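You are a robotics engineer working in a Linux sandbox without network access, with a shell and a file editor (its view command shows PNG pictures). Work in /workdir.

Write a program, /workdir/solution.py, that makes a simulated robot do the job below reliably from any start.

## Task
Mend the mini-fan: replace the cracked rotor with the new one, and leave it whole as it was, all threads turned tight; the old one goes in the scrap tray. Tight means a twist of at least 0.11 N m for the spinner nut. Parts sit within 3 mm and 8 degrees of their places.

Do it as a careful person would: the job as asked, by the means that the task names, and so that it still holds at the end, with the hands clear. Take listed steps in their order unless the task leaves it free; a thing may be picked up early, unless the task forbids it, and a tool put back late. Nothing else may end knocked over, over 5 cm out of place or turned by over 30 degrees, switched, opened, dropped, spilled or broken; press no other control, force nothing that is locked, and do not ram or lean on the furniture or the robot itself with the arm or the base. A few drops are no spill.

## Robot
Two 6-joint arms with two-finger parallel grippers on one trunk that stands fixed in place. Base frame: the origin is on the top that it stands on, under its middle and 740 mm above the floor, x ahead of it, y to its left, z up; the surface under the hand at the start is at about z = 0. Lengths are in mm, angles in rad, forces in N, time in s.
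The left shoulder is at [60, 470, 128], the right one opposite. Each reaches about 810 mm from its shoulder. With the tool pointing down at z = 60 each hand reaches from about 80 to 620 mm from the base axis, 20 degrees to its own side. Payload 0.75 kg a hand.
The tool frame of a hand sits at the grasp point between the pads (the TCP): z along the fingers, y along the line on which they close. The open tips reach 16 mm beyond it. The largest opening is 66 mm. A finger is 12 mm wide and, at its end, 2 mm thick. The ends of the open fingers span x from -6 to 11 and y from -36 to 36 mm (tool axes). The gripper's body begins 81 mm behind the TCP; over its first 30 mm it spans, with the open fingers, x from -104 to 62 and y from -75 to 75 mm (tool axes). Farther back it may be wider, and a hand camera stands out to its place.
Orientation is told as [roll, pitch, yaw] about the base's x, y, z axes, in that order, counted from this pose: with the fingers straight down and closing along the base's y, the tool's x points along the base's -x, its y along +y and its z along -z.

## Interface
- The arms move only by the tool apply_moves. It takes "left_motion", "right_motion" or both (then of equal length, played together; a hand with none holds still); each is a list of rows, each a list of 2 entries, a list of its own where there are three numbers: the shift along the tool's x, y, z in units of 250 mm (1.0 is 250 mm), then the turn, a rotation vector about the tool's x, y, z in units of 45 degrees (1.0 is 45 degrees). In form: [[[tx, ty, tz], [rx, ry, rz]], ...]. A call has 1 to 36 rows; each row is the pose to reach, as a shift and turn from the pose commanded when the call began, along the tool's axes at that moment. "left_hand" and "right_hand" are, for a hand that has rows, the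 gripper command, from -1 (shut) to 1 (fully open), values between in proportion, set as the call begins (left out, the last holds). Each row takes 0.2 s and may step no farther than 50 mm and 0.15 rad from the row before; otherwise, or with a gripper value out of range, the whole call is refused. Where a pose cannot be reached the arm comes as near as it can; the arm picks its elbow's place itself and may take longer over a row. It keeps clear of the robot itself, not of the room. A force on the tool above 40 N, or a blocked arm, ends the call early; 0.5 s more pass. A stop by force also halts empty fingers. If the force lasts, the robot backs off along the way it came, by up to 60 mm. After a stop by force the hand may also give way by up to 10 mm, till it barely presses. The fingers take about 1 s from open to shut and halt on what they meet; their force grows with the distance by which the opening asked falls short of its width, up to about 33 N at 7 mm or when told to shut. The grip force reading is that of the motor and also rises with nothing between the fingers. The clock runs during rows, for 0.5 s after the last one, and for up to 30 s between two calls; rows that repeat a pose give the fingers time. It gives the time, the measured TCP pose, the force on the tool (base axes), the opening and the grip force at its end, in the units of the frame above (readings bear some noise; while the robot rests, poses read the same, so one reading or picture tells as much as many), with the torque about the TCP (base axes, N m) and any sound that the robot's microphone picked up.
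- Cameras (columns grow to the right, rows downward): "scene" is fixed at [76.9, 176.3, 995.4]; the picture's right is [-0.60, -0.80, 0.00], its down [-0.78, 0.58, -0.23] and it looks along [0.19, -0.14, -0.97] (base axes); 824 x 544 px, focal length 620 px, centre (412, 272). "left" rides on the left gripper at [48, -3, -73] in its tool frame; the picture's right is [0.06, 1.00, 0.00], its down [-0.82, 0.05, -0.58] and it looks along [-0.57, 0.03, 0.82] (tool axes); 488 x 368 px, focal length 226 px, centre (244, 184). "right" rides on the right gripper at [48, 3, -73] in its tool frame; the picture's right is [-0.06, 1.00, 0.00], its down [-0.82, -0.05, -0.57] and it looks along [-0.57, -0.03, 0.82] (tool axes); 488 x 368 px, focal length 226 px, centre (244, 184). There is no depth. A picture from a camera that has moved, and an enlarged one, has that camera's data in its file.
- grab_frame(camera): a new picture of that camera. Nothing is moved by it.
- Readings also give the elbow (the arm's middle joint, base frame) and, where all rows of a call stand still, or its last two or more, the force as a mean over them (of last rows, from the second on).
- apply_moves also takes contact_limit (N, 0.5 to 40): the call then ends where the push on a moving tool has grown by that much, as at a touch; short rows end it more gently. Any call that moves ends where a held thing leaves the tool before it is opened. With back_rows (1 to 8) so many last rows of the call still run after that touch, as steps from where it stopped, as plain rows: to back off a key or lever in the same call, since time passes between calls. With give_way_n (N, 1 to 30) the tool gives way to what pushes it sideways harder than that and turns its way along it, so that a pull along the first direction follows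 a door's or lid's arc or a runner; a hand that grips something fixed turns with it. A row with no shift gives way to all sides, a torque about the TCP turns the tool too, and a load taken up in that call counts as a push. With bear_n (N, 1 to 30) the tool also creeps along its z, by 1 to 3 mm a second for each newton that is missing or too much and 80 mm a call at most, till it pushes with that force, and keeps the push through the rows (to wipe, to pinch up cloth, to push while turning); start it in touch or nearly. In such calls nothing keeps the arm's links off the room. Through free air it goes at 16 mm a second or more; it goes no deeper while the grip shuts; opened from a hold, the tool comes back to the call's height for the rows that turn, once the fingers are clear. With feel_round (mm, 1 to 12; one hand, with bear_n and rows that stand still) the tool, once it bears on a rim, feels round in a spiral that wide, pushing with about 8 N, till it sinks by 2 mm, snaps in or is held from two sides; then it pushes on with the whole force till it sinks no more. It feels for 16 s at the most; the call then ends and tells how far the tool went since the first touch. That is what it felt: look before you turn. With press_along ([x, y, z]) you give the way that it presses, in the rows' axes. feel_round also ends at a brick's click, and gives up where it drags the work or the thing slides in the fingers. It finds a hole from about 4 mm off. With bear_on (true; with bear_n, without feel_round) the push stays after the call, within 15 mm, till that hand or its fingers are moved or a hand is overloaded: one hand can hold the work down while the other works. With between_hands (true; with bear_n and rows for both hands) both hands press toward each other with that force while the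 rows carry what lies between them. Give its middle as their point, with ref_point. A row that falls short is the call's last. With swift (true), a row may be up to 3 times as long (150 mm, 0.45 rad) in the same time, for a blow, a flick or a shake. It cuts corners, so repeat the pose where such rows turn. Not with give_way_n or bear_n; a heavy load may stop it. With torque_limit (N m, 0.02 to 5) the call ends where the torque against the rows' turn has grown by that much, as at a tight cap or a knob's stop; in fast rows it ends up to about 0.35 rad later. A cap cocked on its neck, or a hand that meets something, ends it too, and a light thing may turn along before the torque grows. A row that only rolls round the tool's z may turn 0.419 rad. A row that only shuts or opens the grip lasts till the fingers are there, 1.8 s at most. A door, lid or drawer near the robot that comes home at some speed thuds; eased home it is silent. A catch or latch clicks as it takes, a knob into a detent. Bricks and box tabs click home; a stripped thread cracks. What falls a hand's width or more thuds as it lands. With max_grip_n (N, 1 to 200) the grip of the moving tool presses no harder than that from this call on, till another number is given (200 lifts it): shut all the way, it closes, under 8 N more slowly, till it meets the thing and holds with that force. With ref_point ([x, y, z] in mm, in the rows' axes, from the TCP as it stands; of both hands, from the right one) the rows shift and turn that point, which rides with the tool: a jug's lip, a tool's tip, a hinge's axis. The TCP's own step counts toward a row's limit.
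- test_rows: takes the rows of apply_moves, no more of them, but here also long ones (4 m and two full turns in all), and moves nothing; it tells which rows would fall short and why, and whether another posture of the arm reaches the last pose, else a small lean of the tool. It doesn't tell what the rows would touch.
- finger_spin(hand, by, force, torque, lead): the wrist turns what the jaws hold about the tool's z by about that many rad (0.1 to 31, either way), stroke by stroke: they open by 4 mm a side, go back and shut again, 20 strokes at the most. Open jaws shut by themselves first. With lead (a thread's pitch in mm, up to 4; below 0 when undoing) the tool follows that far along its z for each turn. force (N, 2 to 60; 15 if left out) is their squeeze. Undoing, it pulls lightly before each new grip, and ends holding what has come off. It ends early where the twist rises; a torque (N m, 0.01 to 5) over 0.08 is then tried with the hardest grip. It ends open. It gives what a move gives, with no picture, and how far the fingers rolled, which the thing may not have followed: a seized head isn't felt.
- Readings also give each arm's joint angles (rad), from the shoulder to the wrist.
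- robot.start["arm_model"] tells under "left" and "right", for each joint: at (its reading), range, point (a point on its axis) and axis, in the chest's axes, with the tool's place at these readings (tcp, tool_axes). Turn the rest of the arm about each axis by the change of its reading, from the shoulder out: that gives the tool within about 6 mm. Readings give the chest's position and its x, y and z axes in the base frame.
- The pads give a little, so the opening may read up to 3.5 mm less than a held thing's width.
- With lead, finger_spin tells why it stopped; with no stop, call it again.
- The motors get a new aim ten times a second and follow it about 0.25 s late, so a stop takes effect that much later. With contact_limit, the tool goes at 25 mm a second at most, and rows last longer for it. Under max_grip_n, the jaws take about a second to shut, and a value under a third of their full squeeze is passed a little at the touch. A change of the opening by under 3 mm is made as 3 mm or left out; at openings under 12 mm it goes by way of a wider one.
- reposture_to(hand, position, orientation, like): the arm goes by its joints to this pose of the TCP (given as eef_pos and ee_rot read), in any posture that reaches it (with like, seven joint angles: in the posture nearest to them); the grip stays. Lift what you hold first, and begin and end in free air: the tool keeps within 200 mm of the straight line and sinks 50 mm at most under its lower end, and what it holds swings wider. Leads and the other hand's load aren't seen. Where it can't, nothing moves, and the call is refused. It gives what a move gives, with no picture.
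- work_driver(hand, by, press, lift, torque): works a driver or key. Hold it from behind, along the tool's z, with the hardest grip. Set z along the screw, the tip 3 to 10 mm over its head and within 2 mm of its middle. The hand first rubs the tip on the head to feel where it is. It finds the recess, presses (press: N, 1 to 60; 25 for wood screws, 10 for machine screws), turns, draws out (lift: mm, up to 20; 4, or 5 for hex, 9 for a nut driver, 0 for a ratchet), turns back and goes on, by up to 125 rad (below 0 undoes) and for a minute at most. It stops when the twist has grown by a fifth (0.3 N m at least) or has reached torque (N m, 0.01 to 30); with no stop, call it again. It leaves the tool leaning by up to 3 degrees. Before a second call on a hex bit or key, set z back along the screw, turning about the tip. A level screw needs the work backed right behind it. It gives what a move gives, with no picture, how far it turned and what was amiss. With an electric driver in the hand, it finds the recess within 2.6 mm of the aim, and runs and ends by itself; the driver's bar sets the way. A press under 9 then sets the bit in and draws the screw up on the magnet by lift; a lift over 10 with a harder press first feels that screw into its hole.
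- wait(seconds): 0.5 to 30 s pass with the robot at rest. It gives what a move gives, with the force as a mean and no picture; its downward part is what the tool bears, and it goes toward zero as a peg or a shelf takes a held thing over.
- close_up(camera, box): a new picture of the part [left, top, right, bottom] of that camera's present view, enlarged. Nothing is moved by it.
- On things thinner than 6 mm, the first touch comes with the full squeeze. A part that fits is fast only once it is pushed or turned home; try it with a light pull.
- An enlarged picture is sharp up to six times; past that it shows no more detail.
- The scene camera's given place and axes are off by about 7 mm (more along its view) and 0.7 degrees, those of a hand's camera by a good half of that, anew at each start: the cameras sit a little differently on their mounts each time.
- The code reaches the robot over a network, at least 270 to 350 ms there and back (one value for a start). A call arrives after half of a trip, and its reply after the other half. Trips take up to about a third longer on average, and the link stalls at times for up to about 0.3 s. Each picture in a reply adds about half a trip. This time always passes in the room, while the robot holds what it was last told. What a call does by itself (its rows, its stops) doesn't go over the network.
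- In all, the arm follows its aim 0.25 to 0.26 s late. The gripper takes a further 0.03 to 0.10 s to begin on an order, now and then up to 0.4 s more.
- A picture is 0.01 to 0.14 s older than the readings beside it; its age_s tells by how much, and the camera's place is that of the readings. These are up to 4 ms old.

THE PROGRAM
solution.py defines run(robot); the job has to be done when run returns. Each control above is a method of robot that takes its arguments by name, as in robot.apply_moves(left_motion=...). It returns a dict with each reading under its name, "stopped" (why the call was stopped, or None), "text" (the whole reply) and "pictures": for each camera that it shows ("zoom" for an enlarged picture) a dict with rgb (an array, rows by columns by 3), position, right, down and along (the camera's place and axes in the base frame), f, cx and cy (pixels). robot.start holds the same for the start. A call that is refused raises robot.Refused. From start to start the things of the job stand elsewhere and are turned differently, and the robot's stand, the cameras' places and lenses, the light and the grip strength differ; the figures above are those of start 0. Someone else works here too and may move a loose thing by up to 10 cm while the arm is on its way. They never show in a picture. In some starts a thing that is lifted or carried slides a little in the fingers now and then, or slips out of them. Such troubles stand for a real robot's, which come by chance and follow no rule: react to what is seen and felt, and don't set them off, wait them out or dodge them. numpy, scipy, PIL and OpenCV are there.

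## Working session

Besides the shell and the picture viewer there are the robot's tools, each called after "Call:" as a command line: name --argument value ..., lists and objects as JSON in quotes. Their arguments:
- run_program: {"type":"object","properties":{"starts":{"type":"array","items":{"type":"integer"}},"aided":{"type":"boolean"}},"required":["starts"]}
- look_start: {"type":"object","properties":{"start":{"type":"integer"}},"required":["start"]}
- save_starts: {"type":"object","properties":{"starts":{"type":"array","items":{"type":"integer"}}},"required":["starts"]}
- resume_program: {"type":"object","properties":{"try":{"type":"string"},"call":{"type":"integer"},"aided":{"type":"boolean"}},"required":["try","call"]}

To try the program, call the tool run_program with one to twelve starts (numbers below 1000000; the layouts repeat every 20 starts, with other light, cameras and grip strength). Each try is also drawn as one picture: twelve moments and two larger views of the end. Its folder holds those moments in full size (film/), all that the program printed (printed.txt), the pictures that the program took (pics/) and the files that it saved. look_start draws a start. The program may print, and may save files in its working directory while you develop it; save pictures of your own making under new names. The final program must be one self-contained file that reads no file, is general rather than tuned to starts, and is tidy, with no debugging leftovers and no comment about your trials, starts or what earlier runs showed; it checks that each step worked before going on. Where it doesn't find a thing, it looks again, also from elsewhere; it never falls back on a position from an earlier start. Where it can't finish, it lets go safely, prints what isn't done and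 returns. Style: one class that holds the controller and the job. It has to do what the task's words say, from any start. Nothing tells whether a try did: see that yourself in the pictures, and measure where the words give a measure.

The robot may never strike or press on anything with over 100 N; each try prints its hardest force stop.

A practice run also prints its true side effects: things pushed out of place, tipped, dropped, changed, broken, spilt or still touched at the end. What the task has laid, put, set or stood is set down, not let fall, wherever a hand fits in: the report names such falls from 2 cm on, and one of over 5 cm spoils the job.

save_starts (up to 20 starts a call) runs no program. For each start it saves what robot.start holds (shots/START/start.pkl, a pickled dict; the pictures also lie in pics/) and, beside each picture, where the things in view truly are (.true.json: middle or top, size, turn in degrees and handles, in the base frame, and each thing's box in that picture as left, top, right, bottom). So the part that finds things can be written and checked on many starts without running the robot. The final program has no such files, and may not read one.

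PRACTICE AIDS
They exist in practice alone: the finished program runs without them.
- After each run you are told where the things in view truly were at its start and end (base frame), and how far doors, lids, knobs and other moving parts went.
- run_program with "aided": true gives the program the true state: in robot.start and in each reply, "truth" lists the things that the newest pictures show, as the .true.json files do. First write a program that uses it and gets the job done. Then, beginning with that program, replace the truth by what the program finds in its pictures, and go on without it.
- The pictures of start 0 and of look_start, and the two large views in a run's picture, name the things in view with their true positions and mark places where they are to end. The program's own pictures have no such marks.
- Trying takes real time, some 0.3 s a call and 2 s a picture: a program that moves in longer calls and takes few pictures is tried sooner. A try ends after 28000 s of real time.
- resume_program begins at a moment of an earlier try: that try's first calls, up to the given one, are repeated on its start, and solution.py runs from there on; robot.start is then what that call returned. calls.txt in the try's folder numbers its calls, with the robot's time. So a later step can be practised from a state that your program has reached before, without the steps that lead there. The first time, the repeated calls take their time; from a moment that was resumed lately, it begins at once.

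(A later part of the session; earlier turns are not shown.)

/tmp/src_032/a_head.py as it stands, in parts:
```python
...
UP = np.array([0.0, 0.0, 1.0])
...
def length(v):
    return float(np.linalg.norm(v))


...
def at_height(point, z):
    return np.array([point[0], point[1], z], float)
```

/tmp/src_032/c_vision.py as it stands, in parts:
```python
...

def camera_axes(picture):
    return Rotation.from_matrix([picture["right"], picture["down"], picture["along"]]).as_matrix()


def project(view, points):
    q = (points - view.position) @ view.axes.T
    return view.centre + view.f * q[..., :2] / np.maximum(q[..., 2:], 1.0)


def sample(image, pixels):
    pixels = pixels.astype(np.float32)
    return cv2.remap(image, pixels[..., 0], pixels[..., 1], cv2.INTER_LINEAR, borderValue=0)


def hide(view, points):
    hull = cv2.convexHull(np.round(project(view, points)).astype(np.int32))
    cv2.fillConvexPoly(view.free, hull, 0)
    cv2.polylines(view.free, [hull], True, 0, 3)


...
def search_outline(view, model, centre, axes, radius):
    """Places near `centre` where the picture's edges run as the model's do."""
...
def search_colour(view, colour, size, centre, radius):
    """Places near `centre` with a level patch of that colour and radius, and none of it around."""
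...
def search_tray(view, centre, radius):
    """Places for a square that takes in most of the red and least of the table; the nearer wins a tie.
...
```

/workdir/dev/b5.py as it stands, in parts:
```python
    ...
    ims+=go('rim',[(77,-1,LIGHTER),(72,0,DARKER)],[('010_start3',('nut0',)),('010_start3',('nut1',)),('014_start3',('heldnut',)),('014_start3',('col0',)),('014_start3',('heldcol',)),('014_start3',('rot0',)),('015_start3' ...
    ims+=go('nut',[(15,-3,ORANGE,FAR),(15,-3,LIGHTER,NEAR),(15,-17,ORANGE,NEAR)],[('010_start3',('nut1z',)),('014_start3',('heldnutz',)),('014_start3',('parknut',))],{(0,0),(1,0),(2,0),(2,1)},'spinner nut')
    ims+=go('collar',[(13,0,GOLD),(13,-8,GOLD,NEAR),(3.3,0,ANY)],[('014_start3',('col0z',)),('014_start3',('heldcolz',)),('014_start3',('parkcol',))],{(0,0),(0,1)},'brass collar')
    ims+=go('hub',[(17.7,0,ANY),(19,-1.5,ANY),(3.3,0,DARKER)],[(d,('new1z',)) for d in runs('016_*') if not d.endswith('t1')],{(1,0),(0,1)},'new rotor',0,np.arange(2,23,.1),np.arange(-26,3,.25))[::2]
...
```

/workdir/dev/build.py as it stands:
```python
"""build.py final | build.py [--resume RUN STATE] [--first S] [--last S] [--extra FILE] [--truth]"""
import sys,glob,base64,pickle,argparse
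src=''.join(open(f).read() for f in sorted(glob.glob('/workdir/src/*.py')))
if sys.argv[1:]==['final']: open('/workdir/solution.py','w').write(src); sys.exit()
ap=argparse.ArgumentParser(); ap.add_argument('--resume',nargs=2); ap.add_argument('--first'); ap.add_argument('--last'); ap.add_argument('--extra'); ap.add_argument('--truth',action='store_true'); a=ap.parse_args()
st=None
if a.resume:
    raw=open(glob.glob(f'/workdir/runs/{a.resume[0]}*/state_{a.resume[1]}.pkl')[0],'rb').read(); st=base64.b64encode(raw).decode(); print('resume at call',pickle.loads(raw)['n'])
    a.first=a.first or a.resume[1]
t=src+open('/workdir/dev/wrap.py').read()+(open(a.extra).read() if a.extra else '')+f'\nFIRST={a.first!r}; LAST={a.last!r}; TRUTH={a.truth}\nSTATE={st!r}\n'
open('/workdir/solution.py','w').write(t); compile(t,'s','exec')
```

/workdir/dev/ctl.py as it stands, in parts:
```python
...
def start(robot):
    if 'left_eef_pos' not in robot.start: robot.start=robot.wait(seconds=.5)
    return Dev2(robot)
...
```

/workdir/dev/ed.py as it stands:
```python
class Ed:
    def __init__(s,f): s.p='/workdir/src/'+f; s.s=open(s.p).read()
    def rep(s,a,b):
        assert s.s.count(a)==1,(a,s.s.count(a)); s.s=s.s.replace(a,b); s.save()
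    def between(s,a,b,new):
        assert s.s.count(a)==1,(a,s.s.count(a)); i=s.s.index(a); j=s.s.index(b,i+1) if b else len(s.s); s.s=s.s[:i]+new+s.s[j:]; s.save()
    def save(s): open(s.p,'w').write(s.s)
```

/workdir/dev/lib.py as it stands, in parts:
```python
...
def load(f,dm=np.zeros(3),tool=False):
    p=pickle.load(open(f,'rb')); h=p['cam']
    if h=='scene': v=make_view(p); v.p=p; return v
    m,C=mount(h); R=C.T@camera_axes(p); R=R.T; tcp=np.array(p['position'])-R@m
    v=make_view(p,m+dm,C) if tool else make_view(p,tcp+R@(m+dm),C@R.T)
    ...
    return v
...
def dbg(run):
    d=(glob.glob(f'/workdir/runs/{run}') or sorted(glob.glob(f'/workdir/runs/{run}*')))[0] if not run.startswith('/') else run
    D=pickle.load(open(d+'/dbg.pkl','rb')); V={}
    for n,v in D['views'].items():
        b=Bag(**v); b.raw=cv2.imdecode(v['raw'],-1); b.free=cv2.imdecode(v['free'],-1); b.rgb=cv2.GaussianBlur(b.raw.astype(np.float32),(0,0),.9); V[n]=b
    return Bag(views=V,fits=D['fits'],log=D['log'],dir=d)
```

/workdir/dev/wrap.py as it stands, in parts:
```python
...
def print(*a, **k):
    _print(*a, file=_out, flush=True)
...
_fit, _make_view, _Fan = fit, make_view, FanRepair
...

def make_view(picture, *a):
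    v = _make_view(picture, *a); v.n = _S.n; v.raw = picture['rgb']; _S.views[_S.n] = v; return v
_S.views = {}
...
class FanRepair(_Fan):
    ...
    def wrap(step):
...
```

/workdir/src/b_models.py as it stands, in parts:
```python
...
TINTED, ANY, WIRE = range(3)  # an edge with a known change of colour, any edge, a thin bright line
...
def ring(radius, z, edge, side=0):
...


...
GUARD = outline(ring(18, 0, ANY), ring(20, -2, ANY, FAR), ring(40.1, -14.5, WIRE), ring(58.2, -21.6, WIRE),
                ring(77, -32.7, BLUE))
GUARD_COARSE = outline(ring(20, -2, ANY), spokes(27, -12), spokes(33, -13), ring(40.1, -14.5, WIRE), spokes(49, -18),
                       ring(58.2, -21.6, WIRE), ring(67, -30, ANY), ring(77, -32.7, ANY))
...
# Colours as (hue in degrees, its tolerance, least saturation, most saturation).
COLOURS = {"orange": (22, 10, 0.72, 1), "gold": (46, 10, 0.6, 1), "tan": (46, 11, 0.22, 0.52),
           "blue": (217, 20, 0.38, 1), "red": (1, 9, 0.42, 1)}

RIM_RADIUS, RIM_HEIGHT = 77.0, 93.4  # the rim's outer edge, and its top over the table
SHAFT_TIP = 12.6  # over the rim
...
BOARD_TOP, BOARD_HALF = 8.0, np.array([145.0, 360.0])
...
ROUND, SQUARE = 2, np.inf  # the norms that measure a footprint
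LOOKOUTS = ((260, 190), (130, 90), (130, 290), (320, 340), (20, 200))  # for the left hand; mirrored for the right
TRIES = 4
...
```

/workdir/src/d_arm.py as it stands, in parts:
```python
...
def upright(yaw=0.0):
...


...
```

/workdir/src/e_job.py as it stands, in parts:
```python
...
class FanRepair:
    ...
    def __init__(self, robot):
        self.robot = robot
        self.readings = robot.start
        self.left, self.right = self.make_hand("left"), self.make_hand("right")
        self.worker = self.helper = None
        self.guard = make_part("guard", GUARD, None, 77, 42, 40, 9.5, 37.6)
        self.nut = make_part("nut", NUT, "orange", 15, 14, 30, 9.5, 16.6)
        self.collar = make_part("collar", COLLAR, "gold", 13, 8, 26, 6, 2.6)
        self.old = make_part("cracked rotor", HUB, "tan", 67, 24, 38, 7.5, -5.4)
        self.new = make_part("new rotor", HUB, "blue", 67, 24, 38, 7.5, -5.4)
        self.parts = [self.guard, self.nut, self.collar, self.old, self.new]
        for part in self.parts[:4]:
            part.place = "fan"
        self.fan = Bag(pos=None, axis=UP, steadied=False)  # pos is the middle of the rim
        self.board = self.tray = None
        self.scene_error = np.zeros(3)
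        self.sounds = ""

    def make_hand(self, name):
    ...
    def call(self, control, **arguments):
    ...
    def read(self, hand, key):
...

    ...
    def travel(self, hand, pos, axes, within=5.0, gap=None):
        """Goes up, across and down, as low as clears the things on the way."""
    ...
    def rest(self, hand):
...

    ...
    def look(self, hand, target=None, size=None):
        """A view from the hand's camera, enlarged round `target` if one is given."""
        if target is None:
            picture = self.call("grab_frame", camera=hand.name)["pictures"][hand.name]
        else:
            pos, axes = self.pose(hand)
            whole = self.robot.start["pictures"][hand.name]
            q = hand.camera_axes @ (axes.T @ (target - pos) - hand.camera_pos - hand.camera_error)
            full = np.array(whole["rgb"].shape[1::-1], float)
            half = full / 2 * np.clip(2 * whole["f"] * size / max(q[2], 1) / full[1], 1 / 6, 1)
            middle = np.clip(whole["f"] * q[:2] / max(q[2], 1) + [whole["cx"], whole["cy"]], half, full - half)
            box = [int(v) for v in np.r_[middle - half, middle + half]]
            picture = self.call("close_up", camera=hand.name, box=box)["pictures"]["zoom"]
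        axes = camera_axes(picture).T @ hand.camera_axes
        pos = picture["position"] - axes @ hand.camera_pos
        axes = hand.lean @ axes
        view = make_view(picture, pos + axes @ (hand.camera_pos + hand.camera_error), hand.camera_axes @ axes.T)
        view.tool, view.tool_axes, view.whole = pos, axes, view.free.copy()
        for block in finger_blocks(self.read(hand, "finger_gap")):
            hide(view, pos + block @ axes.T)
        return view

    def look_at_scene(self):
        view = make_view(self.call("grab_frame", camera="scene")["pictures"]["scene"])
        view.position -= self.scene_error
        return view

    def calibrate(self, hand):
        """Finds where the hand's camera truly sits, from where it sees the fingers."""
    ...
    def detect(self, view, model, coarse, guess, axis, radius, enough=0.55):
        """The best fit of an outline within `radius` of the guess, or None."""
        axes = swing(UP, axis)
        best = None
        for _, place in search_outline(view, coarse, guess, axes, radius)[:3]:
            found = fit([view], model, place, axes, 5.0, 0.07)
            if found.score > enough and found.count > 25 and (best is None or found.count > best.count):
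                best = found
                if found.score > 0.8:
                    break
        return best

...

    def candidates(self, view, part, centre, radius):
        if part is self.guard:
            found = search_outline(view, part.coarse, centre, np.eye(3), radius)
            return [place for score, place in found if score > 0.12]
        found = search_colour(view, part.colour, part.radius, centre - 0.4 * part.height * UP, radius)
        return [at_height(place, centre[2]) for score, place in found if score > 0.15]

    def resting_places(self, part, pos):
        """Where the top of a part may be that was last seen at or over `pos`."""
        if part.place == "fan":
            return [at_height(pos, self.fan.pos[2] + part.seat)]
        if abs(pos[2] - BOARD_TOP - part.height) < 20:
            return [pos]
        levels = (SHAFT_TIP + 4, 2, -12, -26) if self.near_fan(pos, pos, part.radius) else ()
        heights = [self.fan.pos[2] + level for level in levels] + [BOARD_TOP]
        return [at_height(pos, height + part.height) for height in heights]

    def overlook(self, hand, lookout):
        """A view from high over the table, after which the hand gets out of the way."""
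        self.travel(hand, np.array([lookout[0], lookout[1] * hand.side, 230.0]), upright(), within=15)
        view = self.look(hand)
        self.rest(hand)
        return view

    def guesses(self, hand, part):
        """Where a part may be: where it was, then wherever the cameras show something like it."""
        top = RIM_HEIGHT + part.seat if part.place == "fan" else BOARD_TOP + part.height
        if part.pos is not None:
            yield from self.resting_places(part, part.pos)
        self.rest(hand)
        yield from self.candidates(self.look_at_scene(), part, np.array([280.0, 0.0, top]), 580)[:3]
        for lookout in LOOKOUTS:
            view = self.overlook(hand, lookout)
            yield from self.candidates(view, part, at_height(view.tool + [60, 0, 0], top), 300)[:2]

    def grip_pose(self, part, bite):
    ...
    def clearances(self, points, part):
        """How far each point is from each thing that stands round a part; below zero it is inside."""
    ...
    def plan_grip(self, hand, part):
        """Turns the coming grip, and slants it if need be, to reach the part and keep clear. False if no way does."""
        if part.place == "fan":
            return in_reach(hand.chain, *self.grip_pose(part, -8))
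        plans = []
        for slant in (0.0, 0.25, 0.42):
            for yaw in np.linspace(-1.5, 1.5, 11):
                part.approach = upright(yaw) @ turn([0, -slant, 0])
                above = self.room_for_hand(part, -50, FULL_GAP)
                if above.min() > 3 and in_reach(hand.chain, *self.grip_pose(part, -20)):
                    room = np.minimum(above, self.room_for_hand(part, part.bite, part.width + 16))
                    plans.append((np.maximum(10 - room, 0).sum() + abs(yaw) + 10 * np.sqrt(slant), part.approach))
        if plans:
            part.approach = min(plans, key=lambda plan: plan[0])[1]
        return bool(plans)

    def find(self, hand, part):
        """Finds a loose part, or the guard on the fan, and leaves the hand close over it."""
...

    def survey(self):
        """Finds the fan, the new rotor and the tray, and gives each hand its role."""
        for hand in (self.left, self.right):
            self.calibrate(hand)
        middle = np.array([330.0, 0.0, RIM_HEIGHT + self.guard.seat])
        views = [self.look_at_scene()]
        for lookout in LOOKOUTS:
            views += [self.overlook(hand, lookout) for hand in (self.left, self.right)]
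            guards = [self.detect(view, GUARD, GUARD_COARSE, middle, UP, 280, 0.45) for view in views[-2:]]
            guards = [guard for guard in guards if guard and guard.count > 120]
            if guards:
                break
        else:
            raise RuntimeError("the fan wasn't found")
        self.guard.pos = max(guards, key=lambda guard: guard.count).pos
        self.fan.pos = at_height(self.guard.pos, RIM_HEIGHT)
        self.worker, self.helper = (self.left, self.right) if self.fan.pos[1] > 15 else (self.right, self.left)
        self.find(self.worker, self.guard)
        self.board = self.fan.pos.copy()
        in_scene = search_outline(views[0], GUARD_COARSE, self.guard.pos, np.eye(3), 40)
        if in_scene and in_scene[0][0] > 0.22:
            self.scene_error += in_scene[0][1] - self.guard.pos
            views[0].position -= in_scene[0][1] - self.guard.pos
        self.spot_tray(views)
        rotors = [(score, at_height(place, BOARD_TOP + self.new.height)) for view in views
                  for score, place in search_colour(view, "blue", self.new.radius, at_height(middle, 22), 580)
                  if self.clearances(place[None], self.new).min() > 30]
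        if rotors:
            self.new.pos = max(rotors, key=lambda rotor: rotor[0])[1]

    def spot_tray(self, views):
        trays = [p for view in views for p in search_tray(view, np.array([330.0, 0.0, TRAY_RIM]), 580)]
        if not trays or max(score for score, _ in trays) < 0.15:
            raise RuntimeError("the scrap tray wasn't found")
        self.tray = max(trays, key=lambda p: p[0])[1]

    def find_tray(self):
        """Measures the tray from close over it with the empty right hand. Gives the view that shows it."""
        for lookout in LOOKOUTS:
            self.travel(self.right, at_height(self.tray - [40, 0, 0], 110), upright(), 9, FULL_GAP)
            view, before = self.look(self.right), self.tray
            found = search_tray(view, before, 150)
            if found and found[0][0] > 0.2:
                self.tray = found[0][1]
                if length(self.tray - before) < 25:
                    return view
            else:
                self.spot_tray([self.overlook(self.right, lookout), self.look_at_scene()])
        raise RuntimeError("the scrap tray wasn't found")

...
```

```bash
cd /workdir && cat > /tmp/wb.py <<'E'
exec(open('/workdir/dev/lib.py').read())
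np.set_printoptions(precision=3,suppress=True,linewidth=220)
def white(rgb):
    px=cv2.GaussianBlur(np.asarray(rgb,np.float32),(0,0),1.5).reshape(-1,3)
    px=px[(px.max(1)<248)&(px.min(1)>0.8*px.max(1))]
    w=np.median(px[px[:,1]>=np.percentile(px[:,1],99)*.7],0); return w/w[1]
def uv(c): c=np.array(c,float); return np.log(c[...,[0,2]]/c[...,[1]])
if __name__=='__main__':
  rows=pickle.load(open('/tmp/colours.pkl','rb')); A={}
  for d,h,C in rows:
    s=int(d.split('start')[-1]); st=pickle.load(open(f'/workdir/shots/{s}/start.pkl','rb')); w=white(st['pictures'][h]['rgb'])
    for n in C:
        c=np.median(C[n],0); A.setdefault(n,[]).append(np.r_[uv(c),uv(c/w),uv(w)])
  for n in A:
    a=np.array(A[n]); print(f'{n:7s} raw',a[:,:2].mean(0),a[:,:2].std(0),np.abs(a[:,:2]-a[:,:2].mean(0)).max(0),' wb',a[:,2:4].mean(0),a[:,2:4].std(0),np.abs(a[:,2:4]-a[:,2:4].mean(0)).max(0))
  for c in('left','right','scene'):
    W=np.array([uv(white(pickle.load(open(f'/workdir/shots/{s}/start.pkl','rb'))['pictures'][c]['rgb'])) for s in range(60)]); print(c,W.mean(0),W.std(0),W.min(0),W.max(0))
E
python3 /tmp/wb.py
```

```text
fing    raw [ 0.116 -0.062] [0.086 0.055] [0.257 0.131]  wb [ 0.1   -0.029] [0.075 0.034] [0.215 0.094]
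GUARD   raw [-0.018  0.03 ] [0.032 0.03 ] [0.091 0.062]  wb [-0.029  0.06 ] [0.004 0.006] [0.012 0.014]
RIM     raw [ 0.002 -0.024] [0.024 0.023] [0.085 0.055]  wb [-0.008  0.006] [0.014 0.018] [0.034 0.046]
NUT     raw [ 0.597 -0.834] [0.042 0.052] [0.101 0.112]  wb [ 0.587 -0.804] [0.025 0.04 ] [0.068 0.097]
COLLAR  raw [ 0.227 -1.072] [0.04 0.07] [0.102 0.253]  wb [ 0.216 -1.042] [0.026 0.055] [0.095 0.228]
tan     raw [ 0.068 -0.246] [0.027 0.03 ] [0.088 0.062]  wb [ 0.058 -0.214] [0.005 0.016] [0.01  0.046]
blue    raw [-0.375  0.424] [0.08 0.05] [0.212 0.129]  wb [-0.398  0.456] [0.059 0.033] [0.117 0.065]
left [ 0.022 -0.038] [0.033 0.033] [-0.075 -0.112] [0.121 0.02 ]
right [ 0.019 -0.039] [0.031 0.032] [-0.042 -0.116] [0.095 0.027]
scene [ 0.021 -0.038] [0.03  0.034] [-0.079 -0.108] [0.093 0.03 ]
```

```bash
cd /workdir && python3 - <<'E'
exec(open('/workdir/dev/ed.py').read())
c=Ed('c_vision.py')
c.between('def make_view(','def camera_axes','''def white_point(picture):
    """The camera's colour cast, from the brightest of the nearly grey things that it shows."""
    pixels = cv2.GaussianBlur(np.asarray(picture["rgb"], np.float32), (0, 0), 1.5).reshape(-1, 3)
    pixels = pixels[(pixels.max(1) < 248) & (pixels.min(1) > 0.8 * pixels.max(1))]
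    if len(pixels) < 100:
        return np.ones(3, np.float32)
    white = np.median(pixels[pixels[:, 1] >= 0.7 * np.percentile(pixels[:, 1], 99)], 0)
    return white / white[1]


def make_view(picture, white, position, axes):
    """A picture with its camera; `free` marks the pixels that the fingers don't hide."""
    rgb = cv2.GaussianBlur(np.asarray(picture["rgb"], np.float32) / white, (0, 0), 0.9)
    return Bag(rgb=rgb, position=position, axes=axes, f=picture["f"], free=np.ones(rgb.shape[:2], np.uint8),
               centre=np.array([picture["cx"], picture["cy"]]) - 0.5)


''')
b=Ed('b_models.py')
b.between('LOOKOUTS = ','TRIES','''LOOKOUTS = ((315, 140), (200, 170), (340, 30), (90, 220), (370, 320))  # for the left hand; mirrored for the right
''')
e=Ed('e_job.py')
e.rep('''        self.scene_error = np.zeros(3)
''','''        self.scene_error = np.zeros(3)
        self.white = {camera: white_point(picture) for camera, picture in robot.start["pictures"].items()}
''')
e.rep('''        view = make_view(picture, pos + axes @ (hand.camera_pos + hand.camera_error), hand.camera_axes @ axes.T)
''','''        view = make_view(picture, self.white[hand.name], pos + axes @ (hand.camera_pos + hand.camera_error),
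                         hand.camera_axes @ axes.T)
''')
e.rep('''        view = make_view(self.call("grab_frame", camera="scene")["pictures"]["scene"])
        view.position -= self.scene_error
        return view
''','''        picture = self.call("grab_frame", camera="scene")["pictures"]["scene"]
        return make_view(picture, self.white["scene"], picture["position"] - self.scene_error, camera_axes(picture))
''')
e.rep('''found.count > 25 and (best is None or found.count > best.count):
                best = found
''','''found.count > 25 and found.count * found.score > most:
                best, most = found, found.count * found.score
''')
e.rep('''        best = None
        for _, place''','''        best, most = None, 0
        for _, place''')
e.between('    def overlook(self','    def guesses','''    def overlook(self, hand, x, y):
        """A view from high over the table, where the hand is clear of everything."""
        self.travel(hand, np.array([min(x, 420), y, 250.0]), upright(), within=15)
        return self.look(hand)

''')
e.rep('''        for lookout in LOOKOUTS:
            view = self.overlook(hand, lookout)
            yield from self.candidates(view, part, at_height(view.tool + [60, 0, 0], top), 300)[:2]
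''','''        for x, y in LOOKOUTS:
            view = self.overlook(hand, x, y * hand.side)
            yield from self.candidates(view, part, at_height(view.tool + [60, 0, 0], top), 300)[:2]
''')
e.between('    def survey(self):','        self.find(self.worker, self.guard)','''    def spot_fan(self):
        """Looks for the guard with both hands, and makes sure of it from over it. Gives the views that it took."""
        middle, views = np.array([330.0, 0.0, RIM_HEIGHT + self.guard.seat]), []
        for x, y in LOOKOUTS:
            for hand in (self.left, self.right):
                views.append(self.overlook(hand, x, y * hand.side))
                self.rest(hand)
            seen = [self.detect(view, GUARD, GUARD_COARSE, middle, UP, 280, 0.25) for view in views[-2:]]
            for guess in sorted(filter(None, seen), key=lambda found: -found.score):
                self.worker, self.helper = (self.left, self.right) if guess.pos[1] > 15 else (self.right, self.left)
                view = self.overlook(self.worker, *guess.pos[:2])
                found = self.detect(view, GUARD, GUARD_COARSE, guess.pos, UP, 60, 0.45)
                if found and found.count > 120:
                    self.guard.pos, self.fan.pos = found.pos, at_height(found.pos, RIM_HEIGHT)
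                    return views
                self.rest(self.worker)
        raise RuntimeError("the fan wasn't found")

    def survey(self):
        """Finds the fan, the new rotor and the tray, and gives each hand its role."""
        for hand in (self.left, self.right):
            self.calibrate(hand)
        scene = self.look_at_scene()
        views = self.spot_fan() + [scene]
''')
e.between('        in_scene = search_outline','    def spot_tray','''        in_scene = search_outline(scene, GUARD_COARSE, self.guard.pos, np.eye(3), 40)
        if in_scene and in_scene[0][0] > 0.22:
            self.scene_error += in_scene[0][1] - self.guard.pos
            scene.position -= in_scene[0][1] - self.guard.pos
        self.spot_tray(views)
        rotors = [(score, at_height(place, BOARD_TOP + self.new.height)) for view in views
                  for score, place in search_colour(view, "blue", self.new.radius, at_height(self.board, 22), 580)
                  if self.clearances(place[None], self.new).min() > 30]
        if rotors:
            self.new.pos = max(rotors, key=lambda rotor: rotor[0])[1]

''')
e.rep('''        for lookout in LOOKOUTS:
            self.travel(self.right''','''        for x, y in LOOKOUTS:
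            self.travel(self.right''')
e.rep('''                self.spot_tray([self.overlook(self.right, lookout), self.look_at_scene()])
''','''                view = self.overlook(self.right, x, -y)
                self.rest(self.right)
                self.spot_tray([view, self.look_at_scene()])
''')
s=open('/workdir/dev/wrap.py').read()
s=s.replace("v = _make_view(picture, *a); v.n","v = _make_view(picture, *a); v.white = a[0]; v.n")
open('/workdir/dev/wrap.py','w').write(s)
s=open('/workdir/dev/lib.py').read()
s=s.replace("b.rgb=cv2.GaussianBlur(b.raw.astype(np.float32),(0,0),.9)","b.rgb=cv2.GaussianBlur(b.raw.astype(np.float32)/v.get('white',1),(0,0),.9)")
open('/workdir/dev/lib.py','w').write(s)
E
cat > /tmp/cases.py <<'E'
exec(open('/workdir/dev/lib.py').read())
NAMES={'spinner nut':('orange',15,14),'brass collar':('gold',13,8),'cracked rotor':('tan',67,24),'new rotor':('blue',67,24)}
cases=[]
for d in sorted(glob.glob('/workdir/runs/03[1267]_*')):
    s=int(d.split('start')[-1]); D=dbg(d); st=pickle.load(open(f'/workdir/shots/{s}/start.pkl','rb')); W={c:white_point(p) for c,p in st['pictures'].items()}; seen={}
    for n,c,k,r in D.log:
        if c!='grab_frame' or n not in D.views: continue
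        v=D.views[n]; t=r.get('truth'); t=t['things'] if isinstance(t,dict) else t
        for x in t or []:
            if x['name'] in NAMES and 'centre' in x and x['centre'][2]<30:
                p=np.array(x['centre'],float); px=project(v,p+ring(NAMES[x['name']][1]*.7,0,ANY)['point'])
                if (sample(v.free,px[None])>0).mean()<.9: continue
                key=(x['name'],k['camera'],tuple(np.round(v.position/60)))
                if key in seen: continue
                seen[key]=1
                cases.append(dict(run=d.split('/')[-1],n=n,cam=k['camera'],name=x['name'],pos=p,white=W[k['camera']],raw=v.raw,view=dict(position=v.position,axes=v.axes,f=v.f,free=v.free,centre=v.centre)))
pickle.dump(cases,open('/tmp/cases.pkl','wb')); import collections; print(collections.Counter((c['name'],c['cam']=='scene') for c in cases))
E
python3 /tmp/cases.py
cat > /tmp/ev.py <<'E'
exec(open('/workdir/dev/lib.py').read())
NAMES={'spinner nut':('orange',15,14),'brass collar':('gold',13,8),'cracked rotor':('tan',67,24),'new rotor':('blue',67,24)}
cases=pickle.load(open('/tmp/cases.pkl','rb'))
def view(c): return Bag(rgb=cv2.GaussianBlur(c['raw'].astype(np.float32)/c['white'],(0,0),.9),**c['view'])
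def ev(name,spec,verbose=False):
    col,r,h=NAMES[name]; COLOURS[col]=spec; T=[];Fa=[];rank=[]
    for c in cases:
        if c['name']!=name: continue
        v=view(c); sc=c['cam']=='scene'; centre=at_height([280,0] if sc else v.position+[108,0,0],8+.6*h)
        if not sc and length((c['pos']-centre)[:2])>280: continue
        P=search_colour(v,col,r,centre,580 if sc else 300); ok=[length((p-c['pos'])[:2])<35 for s,p in P]
        T.append(max([s for (s,p),o in zip(P,ok) if o],default=0)); Fa.append(max([s for (s,p),o in zip(P,ok) if not o],default=0)); rank.append(ok.index(True) if any(ok) and T[-1]>.15 else 9)
        if verbose and rank[-1]>0: print('  ',c['run'],c['n'],c['cam'],c['pos'],f'{T[-1]:.2f}',[(round(s,2),p[:2].round()) for s,p in P[:2]])
    T,Fa,rank=map(np.array,(T,Fa,rank)); print(name,spec,len(T),'first',(rank==0).mean().round(2),'top2',(rank<2).mean().round(2),'true',np.percentile(T,[5,50]),'false',np.percentile(Fa,[50,95]))
if __name__=='__main__':
    for sp in((24,10,.72,1),(23,10,.66,1),(22,8,.62,1),(20,9,.68,1)): ev('spinner nut',sp)
    for sp in((46,10,.6,1),(45,9,.52,1),(46,8,.45,1)): ev('brass collar',sp)
    for sp in((46,11,.22,.52),(48,12,.15,.42),(48,12,.13,.48),(50,14,.15,.4)): ev('cracked rotor',sp)
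    for sp in((217,20,.38,1),(217,20,.3,1)): ev('new rotor',sp)
E
python3 /tmp/ev.py
```

```text
Counter({('new rotor', False): 79, ('cracked rotor', False): 62, ('spinner nut', False): 43, ('brass collar', False): 38, ('new rotor', True): 31, ('brass collar', True): 1, ('spinner nut', True): 1, ('cracked rotor', True): 1})
spinner nut (24, 10, 0.72, 1) 44 first 0.98 top2 0.98 true [0.21 0.48] false [0.13 0.15]
spinner nut (23, 10, 0.66, 1) 44 first 1.0 top2 1.0 true [0.32 0.65] false [0.13 0.15]
spinner nut (22, 8, 0.62, 1) 44 first 0.98 top2 0.98 true [0.22 0.72] false [0.13 0.15]
spinner nut (20, 9, 0.68, 1) 44 first 0.93 top2 0.93 true [0.14 0.59] false [0.13 0.15]
brass collar (46, 10, 0.6, 1) 39 first 0.85 top2 0.85 true [0.   0.93] false [0.13 0.17]
brass collar (45, 9, 0.52, 1) 39 first 0.85 top2 0.85 true [0.07 0.9 ] false [0.13 0.18]
brass collar (46, 8, 0.45, 1) 39 first 0.85 top2 0.85 true [0.08 0.9 ] false [0.13 0.17]
cracked rotor (46, 11, 0.22, 0.52) 63 first 0.97 top2 0.97 true [0.26 0.39] false [0.15 0.21]
cracked rotor (48, 12, 0.15, 0.42) 63 first 0.98 top2 1.0 true [0.37 0.45] false [0.11 0.21]
cracked rotor (48, 12, 0.13, 0.48) 63 first 0.98 top2 1.0 true [0.39 0.45] false [0.11 0.21]
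cracked rotor (50, 14, 0.15, 0.4) 63 first 0.98 top2 1.0 true [0.38 0.44] false [0.11 0.21]
new rotor (217, 20, 0.38, 1) 110 first 0.93 top2 0.93 true [0.   0.54] false [0.12 0.51]
new rotor (217, 20, 0.3, 1) 110 first 0.93 top2 0.93 true [0.   0.59] false [0.13 0.54]
```

```bash
cd /workdir && cat > /tmp/ev2.py <<'E'
exec(open('/tmp/ev.py').read().split("if __name__")[0])
np.set_printoptions(precision=0,suppress=True)
ev('spinner nut',(23,10,.66,1),1); ev('brass collar',(45,9,.52,1),1); ev('cracked rotor',(48,12,.14,.44),1); ev('new rotor',(217,20,.3,1),1)
E
python3 /tmp/ev2.py | sed 's/array//g'
```

```text
spinner nut (23, 10, 0.66, 1) 44 first 1.0 top2 1.0 true [0. 1.] false [0. 0.]
   031_start16 143 right [ 285. -207.   12.] 0.09 [(0.12, ([ 343., -387.])), (0.12, ([ 343., -249.]))]
   031_start4 152 right [ 286. -157.   12.] 0.00 [(0.12, ([ 340., -346.])), (0.12, ([ 340., -205.]))]
   032_start26 146 right [ 230. -161.   12.] 0.00 [(0.12, ([ 271., -356.])), (0.12, ([ 271., -213.]))]
   032_start26 148 right [ 230. -161.   12.] 0.08 [(0.12, ([ 296., -213.])), (0.12, ([ 296., -355.]))]
   032_start29 150 right [ 230. -160.   12.] 0.10 [(0.12, ([ 290., -211.])), (0.12, ([ 290., -355.]))]
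   032_start29 169 right [ 230. -160.   12.] 0.13 [(0.13, ([ 233., -161.])), (0.12, ([ 306., -210.]))]
brass collar (45, 9, 0.52, 1) 39 first 0.85 top2 0.85 true [0. 1.] false [0. 0.]
   032_start33 300 right [129. -33.  12.] 0.15 [(0.35, ([ 93., -24.])), (0.15, ([160., -29.]))]
cracked rotor (48, 12, 0.14, 0.44) 63 first 0.98 top2 1.0 true [0. 0.] false [0. 0.]
   031_start4 6 left [400. 211.  20.] 0.00 [(0.55, ([357., 194.])), (0.11, ([252., 448.]))]
   032_start23 6 left [399. 274.  20.] 0.12 [(0.77, ([440., 261.])), (0.16, ([384., 223.]))]
   032_start26 6 left [335. 219.  20.] 0.00 [(0.54, ([314., 247.])), (0.19, ([277., 191.]))]
   036_start24 5 scene [400. 211.  20.] 0.00 [(0.69, ([374., 179.])), (0.23, ([ 585., -152.]))]
   036_start24 13 left [400. 211.  20.] 0.00 [(0.53, ([357., 180.])), (0.11, ([253., -61.]))]
   036_start35 31 left [323. 231.  20.] 0.00 [(0.6, ([288., 219.])), (0.12, ([149.,  37.]))]
   036_start37 19 left [347. 209.  20.] 0.00 [(0.39, ([314., 174.])), (0.34, ([637.,  46.]))]
   036_start37 50 left [347. 209.  20.] 0.00 [(0.57, ([321., 233.])), (0.13, ([289., 174.]))]
new rotor (217, 20, 0.3, 1) 110 first 0.93 top2 0.93 true [0. 1.] false [0. 1.]
```

```bash
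cd /workdir && python3 - <<'E'
exec(open('/workdir/dev/ed.py').read())
b=Ed('b_models.py')
b.between('COLOURS = ','RIM_RADIUS, RIM_HEIGHT','''COLOURS = {"orange": (23, 10, 0.66, 1), "gold": (45, 9, 0.52, 1), "tan": (48, 12, 0.14, 0.44),
           "blue": (217, 20, 0.3, 1), "red": (1, 9, 0.42, 1)}

''')
e=Ed('e_job.py')
e.between('    def spot_fan(self):','    def spot_tray','''    def spot_fan(self):
        """Looks for the guard with both hands, and makes sure of it from over it with the nearer one, the worker."""
        middle = np.array([330.0, 0.0, RIM_HEIGHT + self.guard.seat])
        for x, y in LOOKOUTS:
            seen = [self.detect(view, GUARD, GUARD_COARSE, middle, UP, 280, 0.25) for view in self.views_from(x, 0, y)]
            for guess in sorted(filter(None, seen), key=lambda found: -found.score):
                self.worker, self.helper = (self.left, self.right) if guess.pos[1] > 15 else (self.right, self.left)
                view = self.overlook(self.worker, *guess.pos[:2])
                found = self.detect(view, GUARD, GUARD_COARSE, guess.pos, UP, 60, 0.45)
                if found and found.count > 120:
                    self.guard.pos, self.fan.pos = found.pos, at_height(found.pos, RIM_HEIGHT)
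                    return
                self.rest(self.worker)
        raise RuntimeError("the fan wasn't found")

    def views_from(self, x, y, aside):
        """A view from each hand, taken that far to its own side of a place."""
        views = []
        for hand in (self.left, self.right):
            views.append(self.overlook(hand, x, y + aside * hand.side))
            self.rest(hand)
        return views

    def survey(self):
        """Finds the fan, the tray and the new rotor, and gives each hand its role."""
        for hand in (self.left, self.right):
            self.calibrate(hand)
        self.spot_fan()
        self.find(self.worker, self.guard)
        self.board = self.fan.pos.copy()
        self.rest(self.worker)
        in_scene = search_outline(self.look_at_scene(), GUARD_COARSE, self.guard.pos, np.eye(3), 40)
        if in_scene and in_scene[0][0] > 0.22:
            self.scene_error += in_scene[0][1] - self.guard.pos
        views = self.views_from(self.board[0] - 45, self.board[1], 240) + [self.look_at_scene()]
        self.spot_tray(views)
        middle = at_height(self.board, BOARD_TOP + self.new.height)
        rotors = (place for view in views for place in self.candidates(view, self.new, middle, 580, least=0.3))
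        self.new.pos = next((place for place in rotors if self.clearances(place[None], self.new).min() > 30), None)

''')
e.between('    def candidates(self','    def resting_places','''    def candidates(self, view, part, centre, radius, least=0.15):
        if part is self.guard:
            found = search_outline(view, part.coarse, centre, np.eye(3), radius)
        else:
            found = search_colour(view, part.colour, part.radius, centre - 0.4 * part.height * UP, radius)
        return [at_height(place, centre[2]) for score, place in found if score > least]

''')
E
cat > /tmp/tray.py <<'E'
exec(open('/workdir/dev/lib.py').read())
np.set_printoptions(precision=0,suppress=True)
def tr(s,name):
    for c in ('scene','left','right'):
        T=json.load(open(f'/workdir/shots/{s}/pics/000_{c}.true.json')); T=T['things'] if isinstance(T,dict) else T
        for x in T:
            if x['name']==name and 'centre' in x: return np.array(x['centre'],float)
o=''
for s in range(60):
    st=pickle.load(open(f'/workdir/shots/{s}/start.pkl','rb')); p=st['pictures']['scene']; v=make_view(p,white_point(p),np.array(p['position']),camera_axes(p))
    f=search_tray(v,np.array([330,0,36.]),580); o+=f' {s}:'+(f'{f[0][0]:.2f}/{length((f[0][1]-tr(s,"scrap tray"))[:2]):.0f}' if f else '-')
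print(o); o=''
for d in sorted(glob.glob('/workdir/runs/036_*')):
    s=int(d.split('start')[-1]); D=dbg(d); st=pickle.load(open(f'/workdir/shots/{s}/start.pkl','rb')); w=white_point(st['pictures']['right']); o+=f'\n{s}'
    for n,c,k,r in D.log:
        if c=='grab_frame' and k['camera']=='right':
            v=D.views[n]; t=tr(s,'scrap tray')
            if length((v.tool-t)[:2])<130 and v.tool[2]>100:
                v.rgb=v.rgb/w; f=search_tray(v,at_height(t,36),150); o+=f' #{n}:'+(f'{f[0][0]:.2f}/{length((f[0][1]-t)[:2]):.0f}' if f else '-')
print(o[:1500])
E
python3 /tmp/tray.py; awk '/==== remove_old_rotor/{c++} c>=1 && !/==== fit_new/{print} /==== fit_new/{exit}' runs/036_start37/log.txt | sed -E 's/truth .*(cra[^ ]*).*/T \1/' | cut -c1-190 | head -32
```

```text
 0:0.71/11 1:0.58/3 2:0.84/21 3:0.55/19 4:0.46/4 5:0.86/3 6:0.90/10 7:0.97/14 8:0.69/13 9:0.99/27 10:0.80/17 11:0.87/13 12:0.61/14 13:0.92/16 14:0.58/17 15:0.47/17 16:0.37/16 17:0.54/17 18:0.33/24 19:0.54/9 20:0.87/15 21:0.52/21 22:0.53/11 23:0.44/20 24:0.79/35 25:0.99/6 26:0.93/9 27:0.55/6 28:0.52/13 29:0.74/13 30:0.64/27 31:0.96/11 32:0.99/26 33:0.45/14 34:0.72/12 35:0.76/19 36:0.64/4 37:0.43/23 38:0.30/19 39:0.49/6 40:0.50/13 41:0.58/17 42:0.64/3 43:0.40/14 44:0.67/7 45:0.99/3 46:0.99/6 47:0.39/5 48:0.68/12 49:0.92/14 50:0.34/11 51:0.52/17 52:0.86/19 53:0.69/25 54:0.69/7 55:0.70/8 56:0.27/6 57:0.86/3 58:1.00/14 59:0.54/10

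24 #10:0.77/12 #156:0.81/2 #174:0.55/2
26 #10:0.80/12 #154:0.80/2 #173:0.54/3
27 #10:0.77/10 #305:0.77/6 #322:0.54/6
29 #10:0.83/11 #28:0.72/6 #173:0.80/2 #191:0.54/2
32 #10:0.89/24 #309:0.74/15 #311:0.77/8 #328:0.51/8
35 #10:0.89/21 #28:0.78/13 #47:0.89/20 #65:0.81/14 #84:0.89/20 #102:0.77/13 #121:0.89/21 #139:0.78/13
37 #10:0.98/16 #329:0.83/13 #348:0.57/13
38 #10:0.82/14 #322:0.81/6 #340:0.53/8
40 #10:0.82/28 #305:0.68/18 #324:0.48/18
43 #10:0.88/12
45 #10:0.93/10 #305:0.81/7 #324:0.54/7
46 #12:0.79/16 #159:0.80/3 #175:0.53/3
==== remove_old_rotor from call 134 t=266.1
135 l move<reach<travel p=[224.3 107.8 136.9] e=[ 0.3  0.2 -0.1] q6=1.09 F=[ 1.2  0.1 -3.6] Mz=0.02 gap=37.8   
136 l move<reach<travel p=[348.3  32.7 136.8] e=[-0.9 -0.7 -0.2] q6=0.95 F=[-4.2  5.8 -2.3] Mz=0.02 gap=51.8   
     T cra[360,41,76]y-90t0
     fit#137 RIM s=0.98/159 pos=[348.9  33.9  96.3] d=[-0.3  0.5 -0.1] ax=[-0. -0.] tool=[-1.   1.2 40.7] lean=[ 0.6 -0.2]
     T cra[360,41,76]y-90t0
     fit#138 HUB s=0.89/189 pos=[349.1  34.3  90.8] d=[ 0.2  0.4 -0. ] ax=[0.2 0.2] tool=[-1.1  1.6 46.1] lean=[0.4 0. ]
139 l move<straddle<grasp p=[353.7  33.3 100.6] e=[ 3.  -1.   1.3] q6=0.94 F=[ 0.7 -1.2  1.9] Mz=0.01 gap=51.8   
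140 l move<straddle<grasp p=[351.6  35.   96.7] e=[ 0.9  0.7 -2.6] q6=0.94 F=[ 5.2 -6.2  1.5] Mz=0.0 gap=51.7   
141 l move<straddle<grasp p=[348.7  35.1  97.2] e=[-2.   0.8 -2.1] q6=0.95 F=[-0.7  0.4 -2.6] Mz=-0.01 gap=51.8   
142 l move<straddle<grasp p=[349.8  35.4  99.3] e=[-0.9  1.1 -0. ] q6=0.94 F=[ 0.4 -0.9 -2.9] Mz=0.04 gap=51.8   
143 l set_gap<shut_on<grasp p=[350.3  34.4 100.5] q6=0.94 F=[-0.5  0.3 -0.3] Mz=0.0 gap=35.2   
144 l move<reach<lift_off p=[350.4  35.4 153.7] e=[ 0.1  1.  -2.8] q6=0.95 F=[-1.1 -1.  -3.7] Mz=0.01 gap=0.0  stopped in row 11 (left hand): the held thing left the tool; the commanded pose
!!!!  the cracked rotor left the fingers @ remove_old_rotor:1140 lift_off:1131 reach:534 move:515 send:487
remove_old_rotor: the cracked rotor left the fingers
145 l move<back_off<recover p=[350.4  35.3 153.7] e=[ 0.  -0.1  0. ] q6=0.95 F=[ 0.5 -0.2 -0.2] Mz=0.02 gap=12.0   
146 l move<reach<back_off p=[350.1  35.9 200. ] e=[-0.6  0.6  1.3] q6=0.97 F=[-4.4  6.5 -2.9] Mz=0.01 gap=12.0   
147 r set_gap<ease_hold<recover p=[349.1 -49.   71. ] q6=-2.13 F=[-0.5 -1.2  0.5] Mz=-0.06 gap=30.4   
148 r set_gap<ease_hold<recover p=[349.1 -49.   71. ] q6=-2.13 F=[-0.5 -1.  -0.2] Mz=-0.04 gap=21.4   
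==== remove_old_rotor from call 148 t=289.5
149 l move<reach<travel p=[349.6  32.7 135.8] e=[ 0.7 -1.2 -1.1] q6=0.95 F=[ 5.3 -6.3  1.7] Mz=0.01 gap=52.0   
     T cra[360,42,76]y-79t0
     fit#150 RIM s=0.97/156 pos=[348.8  33.6  96.4] d=[-0.1 -0.3  0.1] ax=[-0.1  0. ] tool=[ 0.7  0.8 39.4] lean=[-0.1 -0. ]
     T cra[360,42,76]y-79t0
     fit#151 HUB s=0.88/187 pos=[349.3  33.9  91. ] d=[0.5 0.3 0. ] ax=[0.3 0.2] tool=[ 0.2  1.1 44.9] lean=[-0.4  0.2]
152 l move<straddle<grasp p=[350.6  33.2 103.1] e=[-0.2 -0.7  3.6] q6=0.94 F=[ 1.1 -1.2  1.7] Mz=0.01 gap=52.0   
153 l move<straddle<grasp p=[351.2  33.9  99.1] e=[ 0.4 -0.  -0.4] q6=0.94 F=[-0.3  0.7  1.2] Mz=0.02 gap=52.0   
154 l set_gap<shut_on<grasp p=[351.   33.8  98.8] q6=0.94 F=[ 0.7 -0.3  2.6] Mz=0.0 gap=35.0   
155 l move<reach<lift_off p=[349.9  34.4 149.9] e=[-1.1  0.6 -4.9] q6=0.95 F=[-0.1 -1.1 -2.4] Mz=0.01 gap=35.0   
156 l move<reach<travel p=[349.7  34.6 154.3] e=[-0.2  0.2  0.8] q6=0.95 F=[-0.3  0.7 -2.8] Mz=0.03 gap=35.0   
157 l move<reach<travel p=[126.4 -31.8 155. ] e=[0.7 0.2 1.5] q6=1.44 F=[-0.9  6.9 -1.4] Mz=0.0 gap=35.0   
158 l move<reach<travel p=[124.8 -34.9  63.8] e=[-0.9 -2.9  2. ] q6=1.42 F=[-0.1 -0.4  1.6] Mz=-0.01 gap=35.0   
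```

```bash
cd /workdir && python3 - <<'E'
exec(open('/workdir/dev/ed.py').read())
e=Ed('e_job.py')
e.rep('''        plans = []
        for slant''','''        plans, yaw_cost = [], 18 if part is self.guard else 1  # the guard is to go back turned as it was
        for slant''')
e.rep('''                    plans.append((np.maximum(10 - room, 0).sum() + abs(yaw) + 10 * np.sqrt(slant), part.approach))
''','''                    cost = np.maximum(10 - room, 0).sum() + yaw_cost * (abs(yaw) + 10 * np.sqrt(slant))
                    plans.append((cost, part.approach))
''')
E
awk 'length>120' src/*.py; python3 dev/build.py --truth; cp -r src /tmp/src_037
```

```text
(no output)
```

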